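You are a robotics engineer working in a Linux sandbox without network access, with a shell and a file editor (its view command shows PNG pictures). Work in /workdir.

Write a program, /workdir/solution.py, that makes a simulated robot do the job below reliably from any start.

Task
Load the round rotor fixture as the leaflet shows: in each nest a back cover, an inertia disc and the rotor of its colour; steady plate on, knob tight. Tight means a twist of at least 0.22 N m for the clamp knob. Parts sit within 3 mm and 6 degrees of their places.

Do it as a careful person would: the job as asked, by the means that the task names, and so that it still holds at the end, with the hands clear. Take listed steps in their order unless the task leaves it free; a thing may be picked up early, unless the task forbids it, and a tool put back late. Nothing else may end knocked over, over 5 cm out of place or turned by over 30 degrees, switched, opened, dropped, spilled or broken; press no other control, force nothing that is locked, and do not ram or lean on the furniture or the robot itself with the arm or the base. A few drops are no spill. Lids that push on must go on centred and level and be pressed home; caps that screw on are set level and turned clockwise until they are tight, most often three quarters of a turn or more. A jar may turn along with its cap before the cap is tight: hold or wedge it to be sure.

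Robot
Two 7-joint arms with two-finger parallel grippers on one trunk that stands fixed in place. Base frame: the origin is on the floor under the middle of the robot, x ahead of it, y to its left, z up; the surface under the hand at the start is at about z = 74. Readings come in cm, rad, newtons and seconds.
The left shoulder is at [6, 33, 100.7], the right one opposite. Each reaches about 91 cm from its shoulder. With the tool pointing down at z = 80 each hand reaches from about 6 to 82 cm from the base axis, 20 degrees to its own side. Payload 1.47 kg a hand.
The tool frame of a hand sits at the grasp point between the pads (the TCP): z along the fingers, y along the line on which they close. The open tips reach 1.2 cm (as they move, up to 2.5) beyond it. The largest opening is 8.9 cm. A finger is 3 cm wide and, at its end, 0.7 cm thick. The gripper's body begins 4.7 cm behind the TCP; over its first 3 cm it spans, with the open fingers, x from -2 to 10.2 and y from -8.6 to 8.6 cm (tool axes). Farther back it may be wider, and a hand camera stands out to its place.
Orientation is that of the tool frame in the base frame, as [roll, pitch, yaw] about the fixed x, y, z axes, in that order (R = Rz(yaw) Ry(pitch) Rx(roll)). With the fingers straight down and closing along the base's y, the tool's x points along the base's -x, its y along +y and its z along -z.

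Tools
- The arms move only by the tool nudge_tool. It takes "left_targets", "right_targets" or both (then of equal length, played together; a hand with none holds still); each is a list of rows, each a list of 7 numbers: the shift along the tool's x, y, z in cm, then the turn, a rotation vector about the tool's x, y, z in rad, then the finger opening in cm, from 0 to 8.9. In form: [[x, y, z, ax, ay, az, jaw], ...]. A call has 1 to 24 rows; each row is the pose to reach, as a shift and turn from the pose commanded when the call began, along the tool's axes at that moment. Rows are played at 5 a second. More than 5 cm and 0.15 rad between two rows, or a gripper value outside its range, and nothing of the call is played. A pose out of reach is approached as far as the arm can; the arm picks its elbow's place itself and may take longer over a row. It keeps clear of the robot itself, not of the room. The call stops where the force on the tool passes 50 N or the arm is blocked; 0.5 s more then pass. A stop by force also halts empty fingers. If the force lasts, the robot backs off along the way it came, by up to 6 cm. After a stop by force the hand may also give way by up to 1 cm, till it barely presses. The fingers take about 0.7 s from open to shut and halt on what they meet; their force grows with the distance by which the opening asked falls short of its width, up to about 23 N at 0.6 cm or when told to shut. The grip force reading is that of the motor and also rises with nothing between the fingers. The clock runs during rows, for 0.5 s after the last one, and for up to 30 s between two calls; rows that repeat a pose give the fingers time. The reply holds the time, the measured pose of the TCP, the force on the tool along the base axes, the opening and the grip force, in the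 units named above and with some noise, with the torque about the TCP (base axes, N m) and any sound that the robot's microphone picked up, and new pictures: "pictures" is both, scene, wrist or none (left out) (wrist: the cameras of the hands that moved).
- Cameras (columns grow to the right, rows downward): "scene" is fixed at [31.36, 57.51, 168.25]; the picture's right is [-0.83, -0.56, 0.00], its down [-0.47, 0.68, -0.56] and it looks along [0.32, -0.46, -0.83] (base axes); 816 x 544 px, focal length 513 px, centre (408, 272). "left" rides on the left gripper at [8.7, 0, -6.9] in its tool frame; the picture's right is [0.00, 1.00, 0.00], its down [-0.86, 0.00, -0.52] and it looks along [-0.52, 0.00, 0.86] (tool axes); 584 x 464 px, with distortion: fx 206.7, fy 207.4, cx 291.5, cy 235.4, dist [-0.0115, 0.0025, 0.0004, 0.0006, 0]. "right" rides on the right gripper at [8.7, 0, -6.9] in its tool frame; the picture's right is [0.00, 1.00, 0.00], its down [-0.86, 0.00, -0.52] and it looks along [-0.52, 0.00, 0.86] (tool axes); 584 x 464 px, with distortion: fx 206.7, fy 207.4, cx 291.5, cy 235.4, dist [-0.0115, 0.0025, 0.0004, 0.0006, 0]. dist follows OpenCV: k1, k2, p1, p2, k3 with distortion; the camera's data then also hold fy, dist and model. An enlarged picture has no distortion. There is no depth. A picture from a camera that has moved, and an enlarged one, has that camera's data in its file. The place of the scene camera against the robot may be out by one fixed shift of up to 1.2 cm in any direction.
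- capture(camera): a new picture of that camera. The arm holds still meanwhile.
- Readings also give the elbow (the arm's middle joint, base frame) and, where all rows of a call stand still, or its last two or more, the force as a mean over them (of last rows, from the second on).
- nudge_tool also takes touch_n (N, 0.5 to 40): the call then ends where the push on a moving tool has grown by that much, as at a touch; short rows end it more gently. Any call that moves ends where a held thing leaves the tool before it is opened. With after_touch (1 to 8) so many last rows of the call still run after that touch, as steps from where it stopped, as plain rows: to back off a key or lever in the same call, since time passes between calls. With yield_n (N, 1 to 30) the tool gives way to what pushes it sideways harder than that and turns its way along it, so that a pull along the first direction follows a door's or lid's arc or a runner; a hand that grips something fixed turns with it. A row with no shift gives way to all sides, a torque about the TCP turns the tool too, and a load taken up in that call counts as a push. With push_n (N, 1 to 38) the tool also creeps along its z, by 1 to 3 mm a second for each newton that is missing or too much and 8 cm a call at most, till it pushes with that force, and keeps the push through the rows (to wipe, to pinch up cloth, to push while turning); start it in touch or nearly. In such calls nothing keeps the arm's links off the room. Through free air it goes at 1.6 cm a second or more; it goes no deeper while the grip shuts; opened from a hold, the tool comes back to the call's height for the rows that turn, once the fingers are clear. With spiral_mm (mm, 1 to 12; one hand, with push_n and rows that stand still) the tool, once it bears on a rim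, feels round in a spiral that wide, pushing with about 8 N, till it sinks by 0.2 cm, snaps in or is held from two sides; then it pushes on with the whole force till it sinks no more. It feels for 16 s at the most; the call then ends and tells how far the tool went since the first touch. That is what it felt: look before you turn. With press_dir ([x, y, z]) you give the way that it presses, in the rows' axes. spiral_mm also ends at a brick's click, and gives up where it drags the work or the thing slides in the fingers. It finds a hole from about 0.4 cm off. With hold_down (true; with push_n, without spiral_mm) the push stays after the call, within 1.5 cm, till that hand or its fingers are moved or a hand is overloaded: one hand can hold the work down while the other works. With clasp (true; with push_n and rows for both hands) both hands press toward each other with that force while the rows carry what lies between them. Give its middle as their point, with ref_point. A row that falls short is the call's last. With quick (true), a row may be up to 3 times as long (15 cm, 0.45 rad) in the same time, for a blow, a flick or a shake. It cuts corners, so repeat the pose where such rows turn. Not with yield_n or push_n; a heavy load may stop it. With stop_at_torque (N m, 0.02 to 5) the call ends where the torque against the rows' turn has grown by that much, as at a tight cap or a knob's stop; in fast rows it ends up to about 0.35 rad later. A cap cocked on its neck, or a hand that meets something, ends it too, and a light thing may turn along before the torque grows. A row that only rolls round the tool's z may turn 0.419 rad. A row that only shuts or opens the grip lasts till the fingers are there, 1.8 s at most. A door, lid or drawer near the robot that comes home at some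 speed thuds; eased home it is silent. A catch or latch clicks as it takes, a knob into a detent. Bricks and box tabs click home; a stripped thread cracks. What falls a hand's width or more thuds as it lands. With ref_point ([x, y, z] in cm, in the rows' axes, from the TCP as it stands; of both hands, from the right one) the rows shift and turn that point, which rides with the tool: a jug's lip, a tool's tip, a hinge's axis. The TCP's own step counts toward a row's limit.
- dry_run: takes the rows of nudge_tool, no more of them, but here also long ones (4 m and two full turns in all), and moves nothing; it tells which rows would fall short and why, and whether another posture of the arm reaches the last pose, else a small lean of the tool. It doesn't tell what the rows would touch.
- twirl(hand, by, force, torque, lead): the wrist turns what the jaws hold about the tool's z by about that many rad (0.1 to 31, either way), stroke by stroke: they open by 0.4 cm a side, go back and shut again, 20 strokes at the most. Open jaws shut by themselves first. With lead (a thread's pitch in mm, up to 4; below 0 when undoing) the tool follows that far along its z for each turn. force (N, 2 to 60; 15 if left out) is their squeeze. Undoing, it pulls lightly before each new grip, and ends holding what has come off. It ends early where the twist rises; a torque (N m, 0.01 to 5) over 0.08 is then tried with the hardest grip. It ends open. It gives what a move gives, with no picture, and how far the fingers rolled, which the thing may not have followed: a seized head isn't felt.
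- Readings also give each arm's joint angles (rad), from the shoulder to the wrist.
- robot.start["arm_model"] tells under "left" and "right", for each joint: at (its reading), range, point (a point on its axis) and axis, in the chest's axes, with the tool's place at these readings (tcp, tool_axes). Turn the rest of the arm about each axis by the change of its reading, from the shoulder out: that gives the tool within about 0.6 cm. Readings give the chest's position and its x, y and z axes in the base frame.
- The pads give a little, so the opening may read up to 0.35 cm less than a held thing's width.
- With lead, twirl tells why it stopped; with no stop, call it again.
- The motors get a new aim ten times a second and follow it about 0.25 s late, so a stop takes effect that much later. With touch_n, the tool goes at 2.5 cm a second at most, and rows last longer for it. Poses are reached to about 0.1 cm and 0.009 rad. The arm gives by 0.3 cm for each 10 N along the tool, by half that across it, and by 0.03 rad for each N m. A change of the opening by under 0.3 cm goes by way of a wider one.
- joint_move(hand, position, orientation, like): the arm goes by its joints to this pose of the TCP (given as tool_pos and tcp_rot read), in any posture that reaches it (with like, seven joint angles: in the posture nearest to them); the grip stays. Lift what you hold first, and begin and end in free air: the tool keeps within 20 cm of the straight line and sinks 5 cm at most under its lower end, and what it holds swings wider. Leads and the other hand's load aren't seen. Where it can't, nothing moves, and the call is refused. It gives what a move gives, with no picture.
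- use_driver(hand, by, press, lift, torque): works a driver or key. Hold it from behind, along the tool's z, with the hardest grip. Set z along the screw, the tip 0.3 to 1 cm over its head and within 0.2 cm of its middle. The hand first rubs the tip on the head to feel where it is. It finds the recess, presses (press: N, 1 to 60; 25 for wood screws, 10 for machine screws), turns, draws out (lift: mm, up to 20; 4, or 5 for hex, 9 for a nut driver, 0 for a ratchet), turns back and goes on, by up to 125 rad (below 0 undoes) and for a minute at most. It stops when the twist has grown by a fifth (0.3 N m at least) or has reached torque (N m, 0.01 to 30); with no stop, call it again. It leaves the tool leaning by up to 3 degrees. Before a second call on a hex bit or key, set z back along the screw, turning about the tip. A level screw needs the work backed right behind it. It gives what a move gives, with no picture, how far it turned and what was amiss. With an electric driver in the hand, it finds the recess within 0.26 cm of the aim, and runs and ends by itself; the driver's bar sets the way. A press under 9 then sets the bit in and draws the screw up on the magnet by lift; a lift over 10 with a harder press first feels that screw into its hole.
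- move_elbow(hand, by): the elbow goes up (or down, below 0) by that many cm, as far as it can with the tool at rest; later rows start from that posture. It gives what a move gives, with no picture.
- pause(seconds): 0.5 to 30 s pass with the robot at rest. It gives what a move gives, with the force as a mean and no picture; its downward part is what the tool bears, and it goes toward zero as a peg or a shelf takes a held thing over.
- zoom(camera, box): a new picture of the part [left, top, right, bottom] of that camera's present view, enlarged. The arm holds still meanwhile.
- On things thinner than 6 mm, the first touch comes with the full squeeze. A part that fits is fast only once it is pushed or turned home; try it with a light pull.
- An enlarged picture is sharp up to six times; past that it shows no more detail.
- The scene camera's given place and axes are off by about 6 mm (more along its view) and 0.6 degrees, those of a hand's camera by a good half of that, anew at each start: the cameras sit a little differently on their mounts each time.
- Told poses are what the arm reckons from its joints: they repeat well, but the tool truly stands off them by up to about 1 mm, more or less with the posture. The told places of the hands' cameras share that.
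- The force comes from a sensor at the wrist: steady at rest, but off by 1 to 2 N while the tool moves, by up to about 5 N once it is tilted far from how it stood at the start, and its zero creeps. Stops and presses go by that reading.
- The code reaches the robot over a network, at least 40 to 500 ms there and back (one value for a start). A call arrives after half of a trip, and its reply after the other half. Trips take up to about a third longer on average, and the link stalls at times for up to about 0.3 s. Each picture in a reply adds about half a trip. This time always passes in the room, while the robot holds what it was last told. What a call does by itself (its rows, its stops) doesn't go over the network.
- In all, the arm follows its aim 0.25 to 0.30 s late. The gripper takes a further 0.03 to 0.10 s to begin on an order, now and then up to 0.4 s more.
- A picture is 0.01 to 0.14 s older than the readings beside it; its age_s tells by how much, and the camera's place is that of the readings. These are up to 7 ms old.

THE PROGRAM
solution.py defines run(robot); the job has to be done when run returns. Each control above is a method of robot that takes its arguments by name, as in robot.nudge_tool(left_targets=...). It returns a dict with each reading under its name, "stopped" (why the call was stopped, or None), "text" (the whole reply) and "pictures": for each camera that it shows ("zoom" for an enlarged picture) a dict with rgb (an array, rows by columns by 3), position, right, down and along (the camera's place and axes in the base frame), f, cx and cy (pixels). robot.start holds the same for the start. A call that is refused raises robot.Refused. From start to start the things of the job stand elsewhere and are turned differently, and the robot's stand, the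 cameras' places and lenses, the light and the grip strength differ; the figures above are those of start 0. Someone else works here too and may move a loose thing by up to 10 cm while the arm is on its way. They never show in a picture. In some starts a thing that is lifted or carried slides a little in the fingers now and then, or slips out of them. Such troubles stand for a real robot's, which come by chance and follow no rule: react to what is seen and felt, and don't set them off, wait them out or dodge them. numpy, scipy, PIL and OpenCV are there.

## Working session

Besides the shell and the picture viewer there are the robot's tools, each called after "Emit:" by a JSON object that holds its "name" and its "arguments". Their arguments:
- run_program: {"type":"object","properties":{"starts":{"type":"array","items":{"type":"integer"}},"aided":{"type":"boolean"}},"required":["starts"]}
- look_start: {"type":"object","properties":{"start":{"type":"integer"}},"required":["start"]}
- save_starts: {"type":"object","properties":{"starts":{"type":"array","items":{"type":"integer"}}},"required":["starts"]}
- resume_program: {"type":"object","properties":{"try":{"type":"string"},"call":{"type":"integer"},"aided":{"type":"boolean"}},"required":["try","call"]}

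Start 0 reads:
time: 0.0
left_tool_pos: [35.84, 15.68, 116.46]
left_tcp_rot: [-3.14, 0.0, 3.14]
left_ft_force: [0.0, 0.0, 0.0]
left_wrist_torque: [0.0, 0.0, 0.0]
left_finger_gap: 8.88
left_finger_force: 0.0
left_joint angles: [1.19, -0.457, -0.463, 1.85, -0.199, 1.702, -2.402]
left_elbow: [4.88, 42.01, 129.1]
right_tool_pos: [35.4, -16.7, 118.64]
right_tcp_rot: [-3.141, 0.0, -3.14]
right_ft_force: [0.0, 0.0, 0.0]
right_wrist_torque: [0.0, 0.0, 0.0]
right_finger_gap: 8.88
right_finger_force: 0.1
right_joint angles: [1.227, -0.469, -0.482, 1.784, -0.215, 1.775, -2.396]
right_elbow: [5.2, -42.39, 128.91]
chest position: [0.01, 0.0, 100.71]
chest axes: [[1.0, 0.0004, 0.0], [-0.0004, 1.0, 0.0], [0.0, 0.0, 1.0]]
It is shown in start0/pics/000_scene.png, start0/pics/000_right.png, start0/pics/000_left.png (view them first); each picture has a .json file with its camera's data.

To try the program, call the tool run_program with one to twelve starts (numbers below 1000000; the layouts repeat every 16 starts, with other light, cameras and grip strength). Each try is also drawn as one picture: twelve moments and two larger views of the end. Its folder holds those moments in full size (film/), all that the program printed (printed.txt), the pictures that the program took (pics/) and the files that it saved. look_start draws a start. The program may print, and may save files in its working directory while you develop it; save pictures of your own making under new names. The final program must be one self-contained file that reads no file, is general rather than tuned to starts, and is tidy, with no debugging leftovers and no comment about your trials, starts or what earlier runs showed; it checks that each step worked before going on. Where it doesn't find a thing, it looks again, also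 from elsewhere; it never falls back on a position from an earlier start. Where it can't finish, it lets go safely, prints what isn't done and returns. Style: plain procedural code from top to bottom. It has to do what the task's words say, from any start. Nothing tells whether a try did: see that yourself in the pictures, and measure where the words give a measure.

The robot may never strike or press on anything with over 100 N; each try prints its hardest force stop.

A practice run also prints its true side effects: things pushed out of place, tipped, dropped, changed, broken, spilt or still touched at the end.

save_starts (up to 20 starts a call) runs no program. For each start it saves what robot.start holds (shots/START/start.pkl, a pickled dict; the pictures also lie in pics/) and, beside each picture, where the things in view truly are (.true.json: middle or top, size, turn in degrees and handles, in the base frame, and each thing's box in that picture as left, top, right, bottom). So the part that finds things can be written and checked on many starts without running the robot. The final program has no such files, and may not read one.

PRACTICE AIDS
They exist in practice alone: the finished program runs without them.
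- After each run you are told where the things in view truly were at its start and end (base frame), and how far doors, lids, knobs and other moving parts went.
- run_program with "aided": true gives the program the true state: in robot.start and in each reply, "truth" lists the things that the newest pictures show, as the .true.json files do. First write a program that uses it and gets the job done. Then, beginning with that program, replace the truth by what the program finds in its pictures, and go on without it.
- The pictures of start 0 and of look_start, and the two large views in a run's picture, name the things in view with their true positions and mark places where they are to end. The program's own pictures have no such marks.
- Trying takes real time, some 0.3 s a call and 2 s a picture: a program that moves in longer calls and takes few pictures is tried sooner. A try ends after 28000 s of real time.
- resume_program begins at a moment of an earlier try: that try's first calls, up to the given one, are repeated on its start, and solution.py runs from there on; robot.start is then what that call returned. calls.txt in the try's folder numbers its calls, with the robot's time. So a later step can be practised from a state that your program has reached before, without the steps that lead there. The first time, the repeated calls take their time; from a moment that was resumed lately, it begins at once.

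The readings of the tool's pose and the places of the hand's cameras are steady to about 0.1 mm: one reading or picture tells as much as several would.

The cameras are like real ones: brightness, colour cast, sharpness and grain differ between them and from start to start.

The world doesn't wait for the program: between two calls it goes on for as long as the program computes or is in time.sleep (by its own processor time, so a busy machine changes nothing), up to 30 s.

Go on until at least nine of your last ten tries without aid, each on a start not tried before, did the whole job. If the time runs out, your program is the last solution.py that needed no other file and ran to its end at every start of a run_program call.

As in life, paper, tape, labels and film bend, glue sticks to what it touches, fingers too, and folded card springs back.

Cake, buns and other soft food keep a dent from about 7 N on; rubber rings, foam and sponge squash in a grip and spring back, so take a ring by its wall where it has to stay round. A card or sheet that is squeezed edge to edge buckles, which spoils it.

```bash
cd /workdir && ls -laR . | head -50 && cat start0/pics/*.json && nproc && free -g && python3 -V
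```

```text
.:
total 16
drwxr-xr-x  4 agent agent 4096 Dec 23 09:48 .
drwxr-xr-x 22 root  root  4096 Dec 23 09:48 ..
drwxr-xr-x  2 agent agent 4096 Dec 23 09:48 pics
drwxr-xr-x  3 agent agent 4096 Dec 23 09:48 start0

./pics:
total 8
drwxr-xr-x 2 agent agent 4096 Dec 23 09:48 .
drwxr-xr-x 4 agent agent 4096 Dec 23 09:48 ..

./start0:
total 12
drwxr-xr-x 3 agent agent 4096 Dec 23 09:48 .
drwxr-xr-x 4 agent agent 4096 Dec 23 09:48 ..
drwxr-xr-x 2 agent agent 4096 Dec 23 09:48 pics

./start0/pics:
total 1332
drwxr-xr-x 2 agent agent   4096 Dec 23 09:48 .
drwxr-xr-x 3 agent agent   4096 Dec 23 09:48 ..
-rw-r--r-- 1 agent agent    273 Jan  1  1970 000_left.json
-rw-r--r-- 1 agent agent 325596 Jan  1  1970 000_left.png
-rw-r--r-- 1 agent agent    272 Jan  1  1970 000_right.json
-rw-r--r-- 1 agent agent 410338 Jan  1  1970 000_right.png
-rw-r--r-- 1 agent agent    196 Jan  1  1970 000_scene.json
-rw-r--r-- 1 agent agent 599146 Jan  1  1970 000_scene.png
{"position": [27.05, 15.71, 123.35], "right": [0.0021, 1.0, -0.0012], "down": [0.8551, -0.0012, 0.5184], "along": [0.5184, -0.0022, -0.8551], "f": 206.7, "cx": 291.5, "cy": 235.4, "fy": 207.4, "dist": [-0.0115, 0.0025, 0.0004, 0.0006, 0], "model": "radial", "age_s": 0.076}{"position": [26.65, -16.69, 125.67], "right": [-0.0018, 1.0, 0.0017], "down": [0.8554, 0.0007, 0.5179], "along": [0.5179, 0.0023, -0.8554], "f": 206.7, "cx": 291.5, "cy": 235.4, "fy": 207.4, "dist": [-0.0115, 0.0025, 0.0004, 0.0006, 0], "model": "radial", "age_s": 0.099}{"position": [31.36, 57.51, 168.25], "right": [-0.8264, -0.563, 0.0], "down": [-0.4657, 0.6835, -0.5621], "along": [0.3165, -0.4646, -0.8271], "f": 512.8, "cx": 408.0, "cy": 272.0, "age_s": 0.093}2
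               total        used        free      shared  buff/cache   available
Mem:               3           0           3           0           0           3
Swap:              0           0           0
Python 3.13.15
```

View /workdir/start0/pics/000_scene.png

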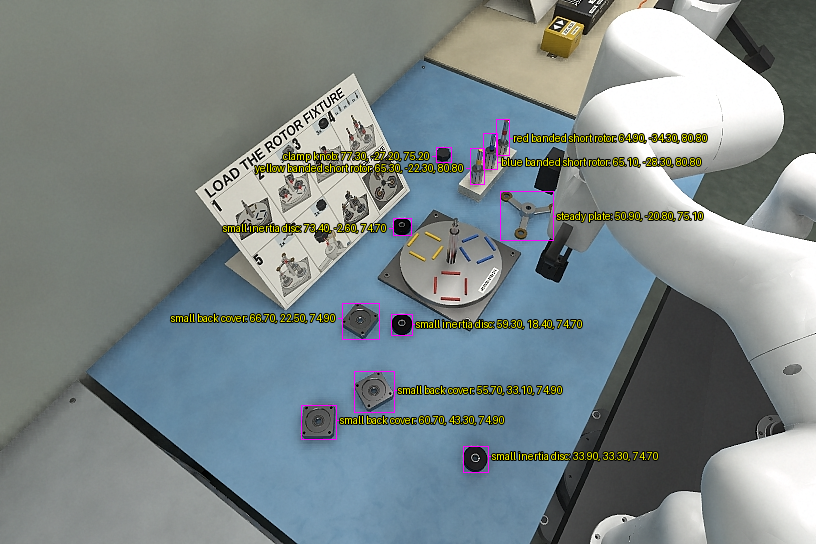

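View /workdir/start0/pics/000_right.png

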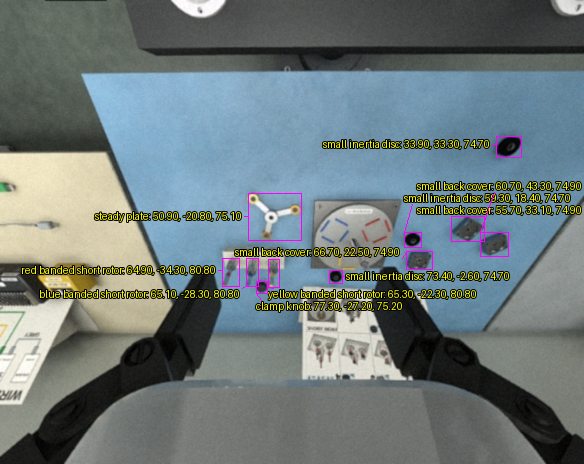

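View /workdir/start0/pics/000_left.png

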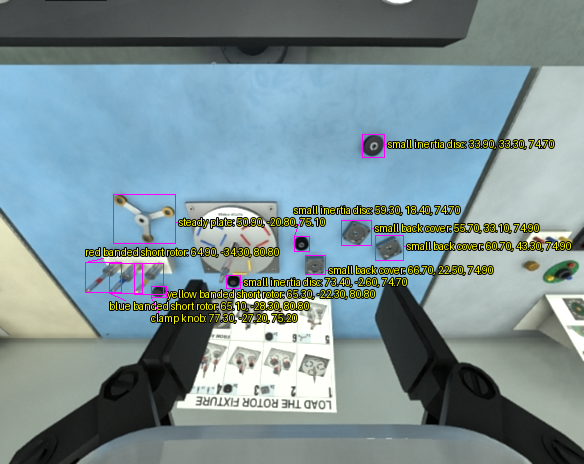

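Emit:
{"name": "save_starts", "arguments": {"starts": [0,1,2,3,4,5,6,7,8,9,10,11,12,13,14,15]}}

```text
shots/0: start.pkl, pics/000_scene.true.json, pics/000_right.true.json, pics/000_left.true.json
shots/1: start.pkl, pics/000_scene.true.json, pics/000_right.true.json, pics/000_left.true.json
shots/2: start.pkl, pics/000_scene.true.json, pics/000_right.true.json, pics/000_left.true.json
shots/3: start.pkl, pics/000_scene.true.json, pics/000_right.true.json, pics/000_left.true.json
shots/4: start.pkl, pics/000_scene.true.json, pics/000_right.true.json, pics/000_left.true.json
shots/5: start.pkl, pics/000_scene.true.json, pics/000_right.true.json, pics/000_left.true.json
shots/6: start.pkl, pics/000_scene.true.json, pics/000_right.true.json, pics/000_left.true.json
shots/7: start.pkl, pics/000_scene.true.json, pics/000_right.true.json, pics/000_left.true.json
shots/8: start.pkl, pics/000_scene.true.json, pics/000_right.true.json, pics/000_left.true.json
shots/9: start.pkl, pics/000_scene.true.json, pics/000_right.true.json, pics/000_left.true.json
shots/10: start.pkl, pics/000_scene.true.json, pics/000_right.true.json, pics/000_left.true.json
shots/11: start.pkl, pics/000_scene.true.json, pics/000_right.true.json, pics/000_left.true.json
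shots/12: start.pkl, pics/000_scene.true.json, pics/000_right.true.json, pics/000_left.true.json
shots/13: start.pkl, pics/000_scene.true.json, pics/000_right.true.json, pics/000_left.true.json
shots/14: start.pkl, pics/000_scene.true.json, pics/000_right.true.json, pics/000_left.true.json
shots/15: start.pkl, pics/000_scene.true.json, pics/000_right.true.json, pics/000_left.true.json
```

```bash
cd /workdir && cat > solution.py <<'EOF'
import numpy as np
def run(robot):
    s = robot.start
    for k, v in s.items():
        if k != 'pictures':
            print(k, ':', v)
    print(dir(robot))
    for box in ([190,70,420,310],[195,160,315,260],[260,100,380,200],[300,70,420,170],[240,210,360,310],[300,150,420,250],[370,195,530,335],[430,105,560,245],[290,290,430,450]):
        r = robot.zoom(camera='scene', box=box)
        print({k: (v if k!='pictures' else {a: {c: (d.shape if c=='rgb' else d) for c, d in b.items()} for a, b in v.items()}) for k, v in r.items()})
EOF
```

```text
(no output)
```

Emit:
{"name": "run_program", "arguments": {"starts": [0], "aided": true}}

```text
start 0: the program ran to its end; ended at 2 s after 9 calls; force stops 0; side effects: none; picture: runs/002_start0/film.png
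truly, at the start (base frame, cm): small back cover middle [66.7, 22.5, 74.9], turned -89.0 degrees; small inertia disc middle [73.4, -2.6, 74.7], turned -49.0 degrees; red banded short rotor middle [64.9, -34.3, 80.8], turned -92.0 degrees; small back cover middle [55.7, 33.1, 74.9], turned -116.0 degrees; small inertia disc middle [59.3, 18.4, 74.7], turned -73.0 degrees; yellow banded short rotor middle [65.3, -22.3, 80.8], turned -92.0 degrees; small back cover middle [60.7, 43.3, 74.9], turned -56.0 degrees; small inertia disc middle [33.9, 33.3, 74.7], turned 99.0 degrees; blue banded short rotor middle [65.1, -28.3, 80.8], turned -92.0 degrees; steady plate middle [50.9, -20.8, 75.1], turned 14.0 degrees; clamp knob middle [77.3, -27.2, 75.2], turned -112.0 degrees
truly, at the end (base frame, cm): small back cover middle [66.7, 22.5, 74.9], turned -89.0 degrees; small inertia disc middle [73.4, -2.6, 74.7], turned -49.0 degrees; red banded short rotor middle [64.9, -34.3, 80.8], turned -92.0 degrees; small back cover middle [55.7, 33.1, 74.9], turned -116.0 degrees; small inertia disc middle [59.3, 18.4, 74.7], turned -73.0 degrees; yellow banded short rotor middle [65.3, -22.3, 80.8], turned -92.0 degrees; small back cover middle [60.7, 43.3, 74.9], turned -56.0 degrees; small inertia disc middle [33.9, 33.3, 74.7], turned 99.0 degrees; blue banded short rotor middle [65.1, -28.3, 80.8], turned -92.0 degrees; steady plate middle [50.9, -20.8, 75.1], turned 14.0 degrees; clamp knob middle [77.3, -27.2, 75.2], turned -112.0 degrees
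y plate', 'centre': [50.9, -20.8, 75.1], 'size': [14.2, 12.7, 2.2], 'yaw': 14.0, 'tilt': 0, 'foot_top_z': [74.0, 76.2]}, {'name': 'clamp knob', 'centre': [77.3, -27.2, 75.2], 'size': [3.5, 3.5, 2.4], 'yaw': -112.0, 'tilt': 0, 'foot_top_z': [74.0, 76.4]}], 'pictures': {'zoom': {'position': array([ 31.36,  57.51, 168.25]), 'right': array([-0.8264, -0.563 ,  0.    ]), 'down': array([-0.4657,  0.6835, -0.5621]), 'along': array([ 0.3165, -0.4646, -0.8271]), 'f': 1992.5, 'cx': 69.9, 'cy': 648.9, 'age_s': 0.079, 'rgb': (544, 816, 3)}}}
{'stopped': None, 'text': '3.40 times; it has an f, cx and cy of its own', '3.40 times; it has an f, cx and cy of its own': '', 'truth': [{'name': 'small back cover', 'centre': [66.7, 22.5, 74.9], 'size': [5.7, 5.7, 1.8], 'yaw': -89.0, 'tilt': 0, 'foot_top_z': [74.0, 75.8]}, {'name': 'small inertia disc', 'centre': [73.4, -2.6, 74.7], 'size': [4.2, 4.2, 1.4], 'yaw': -49.0, 'tilt': 0, 'foot_top_z': [74.0, 75.4]}, {'name': 'red banded short rotor', 'centre': [64.9, -34.3, 80.8], 'size': [2.9, 2.9, 12.5], 'yaw': -92.0, 'tilt': 0, 'foot_top_z': [74.6, 87.1]}, {'name': 'small back cover', 'centre': [55.7, 33.1, 74.9], 'size': [5.7, 5.7, 1.8], 'yaw': -116.0, 'tilt': 0, 'foot_top_z': [74.0, 75.8]}, {'name': 'small inertia disc', 'centre': [59.3, 18.4, 74.7], 'size': [4.2, 4.2, 1.4], 'yaw': -73.0, 'tilt': 0, 'foot_top_z': [74.0, 75.4]}, {'name': 'yellow banded short rotor', 'centre': [65.3, -22.3, 80.8], 'size': [2.9, 2.9, 12.5], 'yaw': -92.0, 'tilt': 0, 'foot_top_z': [74.6, 87.1]}, {'name': 'small back cover', 'centre': [60.7, 43.3, 74.9], 'size': [5.7, 5.7, 1.8], 'yaw': -56.0, 'tilt': 0, 'foot_top_z': [74.0, 75.8]}, {'name': 'small inertia disc', 'centre': [33.9, 33.3, 74.7], 'size': [4.2, 4.2, 1.4], 'yaw': 99.0, 'tilt': 0, 'foot_top_z': [74.0, 75.4]},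 {'name': 'blue banded short rotor', 'centre': [65.1, -28.3, 80.8], 'size': [2.9, 2.9, 12.5], 'yaw': -92.0, 'tilt': 0, 'foot_top_z': [74.6, 87.1]}, {'name': 'steady plate', 'centre': [50.9, -20.8, 75.1], 'size': [14.2, 12.7, 2.2], 'yaw': 14.0, 'tilt': 0, 'foot_top_z': [74.0, 76.2]}, {'name': 'clamp knob', 'centre': [77.3, -27.2, 75.2], 'size': [3.5, 3.5, 2.4], 'yaw': -112.0, 'tilt': 0, 'foot_top_z': [74.0, 76.4]}], 'pictures': {'zoom': {'position': array([ 31.36,  57.51, 168.25]), 'right': array([-0.8264, -0.563 ,  0.    ]), 'down': array([-0.4657,  0.6835, -0.5621]), 'along': array([ 0.3165, -0.4646, -0.8271]), 'f': 1743.4, 'cx': 571.2, 'cy': -61.2, 'age_s': 0.088, 'rgb': (544, 816, 3)}}}
```

```bash
cd /workdir && ls -R runs | head -60; head -c 7000 runs/002_start0/printed.txt; echo; cat runs/002_start0/calls.txt; cat shots/0/pics/000_scene.true.json
```

```text
runs:
002_start0

runs/002_start0:
calls.txt
film
film.png
pics
printed.txt
solution.py

runs/002_start0/film:
00_0s.png
01_0s.png
02_0s.png
03_0s.png
04_0s.png
05_0s.png
06_2s.png
07_2s.png
08_2s.png
09_2s.png
10_2s.png
11_2s.png

runs/002_start0/pics:
000_left.json
000_left.png
000_right.json
000_right.png
000_scene.json
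000_scene.png
001_zoom.json
001_zoom.png
002_zoom.json
002_zoom.png
003_zoom.json
003_zoom.png
004_zoom.json
004_zoom.png
005_zoom.json
005_zoom.png
006_zoom.json
006_zoom.png
007_zoom.json
007_zoom.png
008_zoom.json
008_zoom.png
009_zoom.json
009_zoom.png
stopped : None
text : time: 0.0
left_tool_pos: [35.84, 15.68, 116.46]
left_tcp_rot: [-3.14, 0.0, 3.14]
left_ft_force: [0.0, 0.0, 0.0]
left_wrist_torque: [0.0, 0.0, 0.0]
left_finger_gap: 8.88
left_finger_force: 0.0
left_joint angles: [1.19, -0.457, -0.463, 1.85, -0.199, 1.702, -2.402]
left_elbow: [4.88, 42.01, 129.1]
right_tool_pos: [35.4, -16.7, 118.64]
right_tcp_rot: [-3.141, 0.0, -3.14]
right_ft_force: [0.0, 0.0, 0.0]
right_wrist_torque: [0.0, 0.0, 0.0]
right_finger_gap: 8.88
right_finger_force: 0.1
right_joint angles: [1.227, -0.469, -0.482, 1.784, -0.215, 1.775, -2.396]
right_elbow: [5.2, -42.39, 128.91]
chest position: [0.01, 0.0, 100.71]
chest axes: [[1.0, 0.0004, 0.0], [-0.0004, 1.0, 0.0], [0.0, 0.0, 1.0]]
time : 0.0
left_tool_pos : [35.84, 15.68, 116.46]
left_tcp_rot : [-3.14, 0.0, 3.14]
left_ft_force : [0.0, 0.0, 0.0]
left_wrist_torque : [0.0, 0.0, 0.0]
left_finger_gap : 8.88
left_finger_force : 0.0
left_joint angles : [1.19, -0.457, -0.463, 1.85, -0.199, 1.702, -2.402]
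left_elbow : [4.88, 42.01, 129.1]
right_tool_pos : [35.4, -16.7, 118.64]
right_tcp_rot : [-3.141, 0.0, -3.14]
right_ft_force : [0.0, 0.0, 0.0]
right_wrist_torque : [0.0, 0.0, 0.0]
right_finger_gap : 8.88
right_finger_force : 0.1
right_joint angles : [1.227, -0.469, -0.482, 1.784, -0.215, 1.775, -2.396]
right_elbow : [5.2, -42.39, 128.91]
chest position : [0.01, 0.0, 100.71]
chest axes : [[1.0, 0.0004, 0.0], [-0.0004, 1.0, 0.0], [0.0, 0.0, 1.0]]
truth : [{'name': 'small back cover', 'centre': [66.7, 22.5, 74.9], 'size': [5.7, 5.7, 1.8], 'yaw': -89.0, 'tilt': 0, 'foot_top_z': [74.0, 75.8]}, {'name': 'small inertia disc', 'centre': [73.4, -2.6, 74.7], 'size': [4.2, 4.2, 1.4], 'yaw': -49.0, 'tilt': 0, 'foot_top_z': [74.0, 75.4]}, {'name': 'red banded short rotor', 'centre': [64.9, -34.3, 80.8], 'size': [2.9, 2.9, 12.5], 'yaw': -92.0, 'tilt': 0, 'foot_top_z': [74.6, 87.1]}, {'name': 'small back cover', 'centre': [55.7, 33.1, 74.9], 'size': [5.7, 5.7, 1.8], 'yaw': -116.0, 'tilt': 0, 'foot_top_z': [74.0, 75.8]}, {'name': 'small inertia disc', 'centre': [59.3, 18.4, 74.7], 'size': [4.2, 4.2, 1.4], 'yaw': -73.0, 'tilt': 0, 'foot_top_z': [74.0, 75.4]}, {'name': 'yellow banded short rotor', 'centre': [65.3, -22.3, 80.8], 'size': [2.9, 2.9, 12.5], 'yaw': -92.0, 'tilt': 0, 'foot_top_z': [74.6, 87.1]}, {'name': 'small back cover', 'centre': [60.7, 43.3, 74.9], 'size': [5.7, 5.7, 1.8], 'yaw': -56.0, 'tilt': 0, 'foot_top_z': [74.0, 75.8]}, {'name': 'small inertia disc', 'centre': [33.9, 33.3, 74.7], 'size': [4.2, 4.2, 1.4], 'yaw': 99.0, 'tilt': 0, 'foot_top_z': [74.0, 75.4]}, {'name': 'blue banded short rotor', 'centre': [65.1, -28.3, 80.8], 'size': [2.9, 2.9, 12.5], 'yaw': -92.0, 'tilt': 0, 'foot_top_z': [74.6, 87.1]}, {'name': 'steady plate', 'centre': [50.9, -20.8, 75.1], 'size': [14.2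, 12.7, 2.2], 'yaw': 14.0, 'tilt': 0, 'foot_top_z': [74.0, 76.2]}, {'name': 'clamp knob', 'centre': [77.3, -27.2, 75.2], 'size': [3.5, 3.5, 2.4], 'yaw': -112.0, 'tilt': 0, 'foot_top_z': [74.0, 76.4]}]
arm_model : {'left': {'at': [1.19049, -0.45797, -0.46304, 1.8504, -0.19932, 1.70205, -2.40175], 'range': [[-3.05433, 3.05433], [-2.02458, 2.05949], [-3.05433, 3.05433], [-0.05236, 3.15905], [-3.05433, 3.05433], [-1.65806, 3.10669], [-3.05433, 3.05433]], 'point': [[6.0, 33.0, 0.0], [6.0, 33.0, 0.0], [1.19, 45.03, 26.28], [4.93, 41.99, 28.36], [30.25, 20.85, 40.43], [30.25, 20.85, 40.43], [35.85, 15.69, 30.74]], 'axis': [[0.0, 0.0, -1.0], [0.9285, 0.3712, 0.0], [0.1641, -0.4105, -0.897], [0.682, 0.7042, -0.1975], [-0.7303, 0.6701, -0.1326], [0.6762, 0.7367, -0.0012], [-0.0004, 0.002, 1.0]], 'slides': [False, False, False, False, False, False, False], 'tcp': [35.86, 15.66, 15.76], 'tool_axes': [[-1.0, 0.0028, -0.0004], [0.0028, 1.0, -0.002], [0.0004, -0.002, -1.0]]}, 'right': {'at': [1.22697, -0.46932, -0.48136, 1.78408, -0.21468, 1.775, -2.39581], 'range': [[-3.05433, 3.05433], [-2.02458, 2.05949], [-3.05433, 3.05433], [-0.05236, 3.15905], [-3.05433, 3.05433], [-1.65806, 3.10669], [-3.05433, 3.05433]], 'point': [[6.0, -33.0, 0.0], [6.0, -33.0, 0.0], [1.53, -45.48, 26.13], [5.22, -42.39, 28.24], [29.83, -21.87, 42.61], [29.83, -21.87, 42.61], [35.41, -16.7, 32.91]], 'axis': [[0.0, 0.0, 1.0], [-0.9415, 0.337, 0.0], [-0.1525, -0.4259, 0.8919], [-0.6953, 0.6875, 0.2094], [0.7187, 0.665, 0.2031], [-0.6793, 0.7339, 0.0009], [-0.0004, 0.0009, -1.0]], 'slides': [False, False, False, False, False, False, False], 'tcp': [35.4, -16.69, 17.93], 'tool_axes': [[-1.0, -0.0011, 0.0004], [-0.0011, 1.0, 0.0009], [-0.0004, 0.0009, -1.0]]}}
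['Refused', '__class__', '__delattr__', '__dict__', '__dir__', '__doc__', '__eq__', '__firstlineno__', '__format__', '__ge__', '__getattr__', '__getattribute__', '__getstate__', '__gt__', '__hash__', '__init__', '__init_subclass__', '__le__', '__lt__', '__module__', '__ne__', '__new__', '__reduce__', '__reduce_ex__', '__repr__', '__setattr__', '__sizeof__', '__static_attributes__', '__str__', '__subclasshook__', '__weakref__', '_answer', '_n', 'start']
{'stopped': None, 'text': '2.27 times; it has an f, cx and cy of its own', '2.27 times; it has an f, cx and cy of its own': '', 'truth': [{'name': 'small back cover', 'centre': [66.7, 22.5, 74.9], 'size': [5.7, 5.7, 1.8], 'yaw': -89.0, 'tilt': 0, 'foot_top_z': [74.0, 75.8]}, {'name': 'small inertia disc', 'centre': [73.4, -2.6, 74.7], 'size': [4.2, 4.2, 1.4], 'yaw': -49.0, 'tilt': 0, 'foot_top_z': [74.0, 75.4]}, {'name': 'red banded short rotor', 'centre': [64.9, -34.3, 80.8], 'size': [2.9, 2.9, 12.5], 'yaw': -92.0, 'tilt': 0, 'foot_top_z': [74.6, 87.1]}, {'name': 'small back cover', 'centre': [55.7, 33.1, 74.9], 'size': [5.7, 5.7, 1.8], 'yaw': -116.0, 'tilt': 0, 'foot_top_z': [74.0, 75.8]}, {'name': 'small inertia disc', 'centre': [59.3, 18.4, 74.7], 'size': [4.2, 4.2, 1.4], 'yaw': -73.0, 'tilt': 0, 'foot_top_z': [74.0, 75.4]}, {'name': 'yellow banded short rotor', 'centre': [65.3, -22.3, 80.8], 'size': [2.9, 2.9, 12.5], 'yaw': -92.0, 'tilt': 0, 'foot_top_z': [74.6, 87.1]}, {'name': 'small back cover', 'centre': [60.7, 43.3, 74.9], 'size': [5.7, 5.7, 1.8], 'yaw': -56.0, 'tilt': 0, 'foot_top_z': [74.0, 75.8]}, {'name': 'small inertia disc', 'centre': [33.9, 33.3, 74.7], 'size': [4.2, 4.2, 1.4], 'yaw': 99.0, 'tilt': 0, 'foot_top_z': [74.0, 75.4]}, {'name': 'blue banded short rotor', 'centre': [65.1, -28.3, 80.8], 'size': [2.9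, 2.9, 12.5], 'yaw': -92.0, 'tilt': 0, 'foot_top_z': [74.6, 87.1]}, {'name': 'steady plate', 'centre': [50.9, -20.8, 75.1], 'size': [14.2, 12.7, 2.2], 'yaw': 14.0, 'tilt': 0, 'foot_top_z': [74.0, 76.2]}, {'name': 'clamp knob', 'centre': [77.3, -27.2, 75.2], 'size': [3.5, 3.5, 2.4], 'yaw': -112.0, 'tilt': 0, 'foot_top_z': [74.0, 76.4]}], 'pictures': {'zoom': {'position': array([ 31.36,  57.51, 168.25]), 'right': array([-0.8264, -0.563 ,  0.    ]), 'down': array([-0.4657,  0.6835, -0.5621]), 'along': array([ 0.3165, -0.4646, -0.8271]), 'f': 1162.3, 'cx': 641.5, 'cy': 457.9, 'age_s': 0.093, 'rgb': (544, 816, 3)}}}
{'stopped': None, 'text': '5.44 tim
1 0.1 s zoom
2 0.3 s zoom
3 0.5 s zoom
4 0.7 s zoom
5 1.0 s zoom
6 1.2 s zoom
7 1.4 s zoom
8 1.6 s zoom
9 1.8 s zoom
{"time_s": 0.0, "things": [{"name": "small back cover", "centre": [66.7, 22.5, 74.9], "size": [5.7, 5.7, 1.8], "yaw": -89.0, "tilt": 0, "foot_top_z": [74.0, 75.8], "box": [342, 303, 379, 339]}, {"name": "small inertia disc", "centre": [73.4, -2.6, 74.7], "size": [4.2, 4.2, 1.4], "yaw": -49.0, "tilt": 0, "foot_top_z": [74.0, 75.4], "box": [393, 218, 411, 235]}, {"name": "red banded short rotor", "centre": [64.9, -34.3, 80.8], "size": [2.9, 2.9, 12.5], "yaw": -92.0, "tilt": 0, "foot_top_z": [74.6, 87.1], "box": [496, 119, 509, 155]}, {"name": "small back cover", "centre": [55.7, 33.1, 74.9], "size": [5.7, 5.7, 1.8], "yaw": -116.0, "tilt": 0, "foot_top_z": [74.0, 75.8], "box": [354, 371, 394, 412]}, {"name": "small inertia disc", "centre": [59.3, 18.4, 74.7], "size": [4.2, 4.2, 1.4], "yaw": -73.0, "tilt": 0, "foot_top_z": [74.0, 75.4], "box": [391, 314, 412, 335]}, {"name": "yellow banded short rotor", "centre": [65.3, -22.3, 80.8], "size": [2.9, 2.9, 12.5], "yaw": -92.0, "tilt": 0, "foot_top_z": [74.6, 87.1], "box":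 [470, 148, 484, 184]}, {"name": "small back cover", "centre": [60.7, 43.3, 74.9], "size": [5.7, 5.7, 1.8], "yaw": -56.0, "tilt": 0, "foot_top_z": [74.0, 75.8], "box": [301, 405, 336, 439]}, {"name": "small inertia disc", "centre": [33.9, 33.3, 74.7], "size": [4.2, 4.2, 1.4], "yaw": 99.0, "tilt": 0, "foot_top_z": [74.0, 75.4], "box": [463, 446, 488, 472]}, {"name": "blue banded short rotor", "centre": [65.1, -28.3, 80.8], "size": [2.9, 2.9, 12.5], "yaw": -92.0, "tilt": 0, "foot_top_z": [74.6, 87.1], "box": [483, 133, 497, 169]}, {"name": "steady plate", "centre": [50.9, -20.8, 75.1], "size": [14.2, 12.7, 2.2], "yaw": 14.0, "tilt": 0, "foot_top_z": [74.0, 76.2], "box": [500, 191, 553, 240]}, {"name": "clamp knob", "centre": [77.3, -27.2, 75.2], "size": [3.5, 3.5, 2.4], "yaw": -112.0, "tilt": 0, "foot_top_z": [74.0, 76.4], "box": [436, 147, 451, 162]}]}
```

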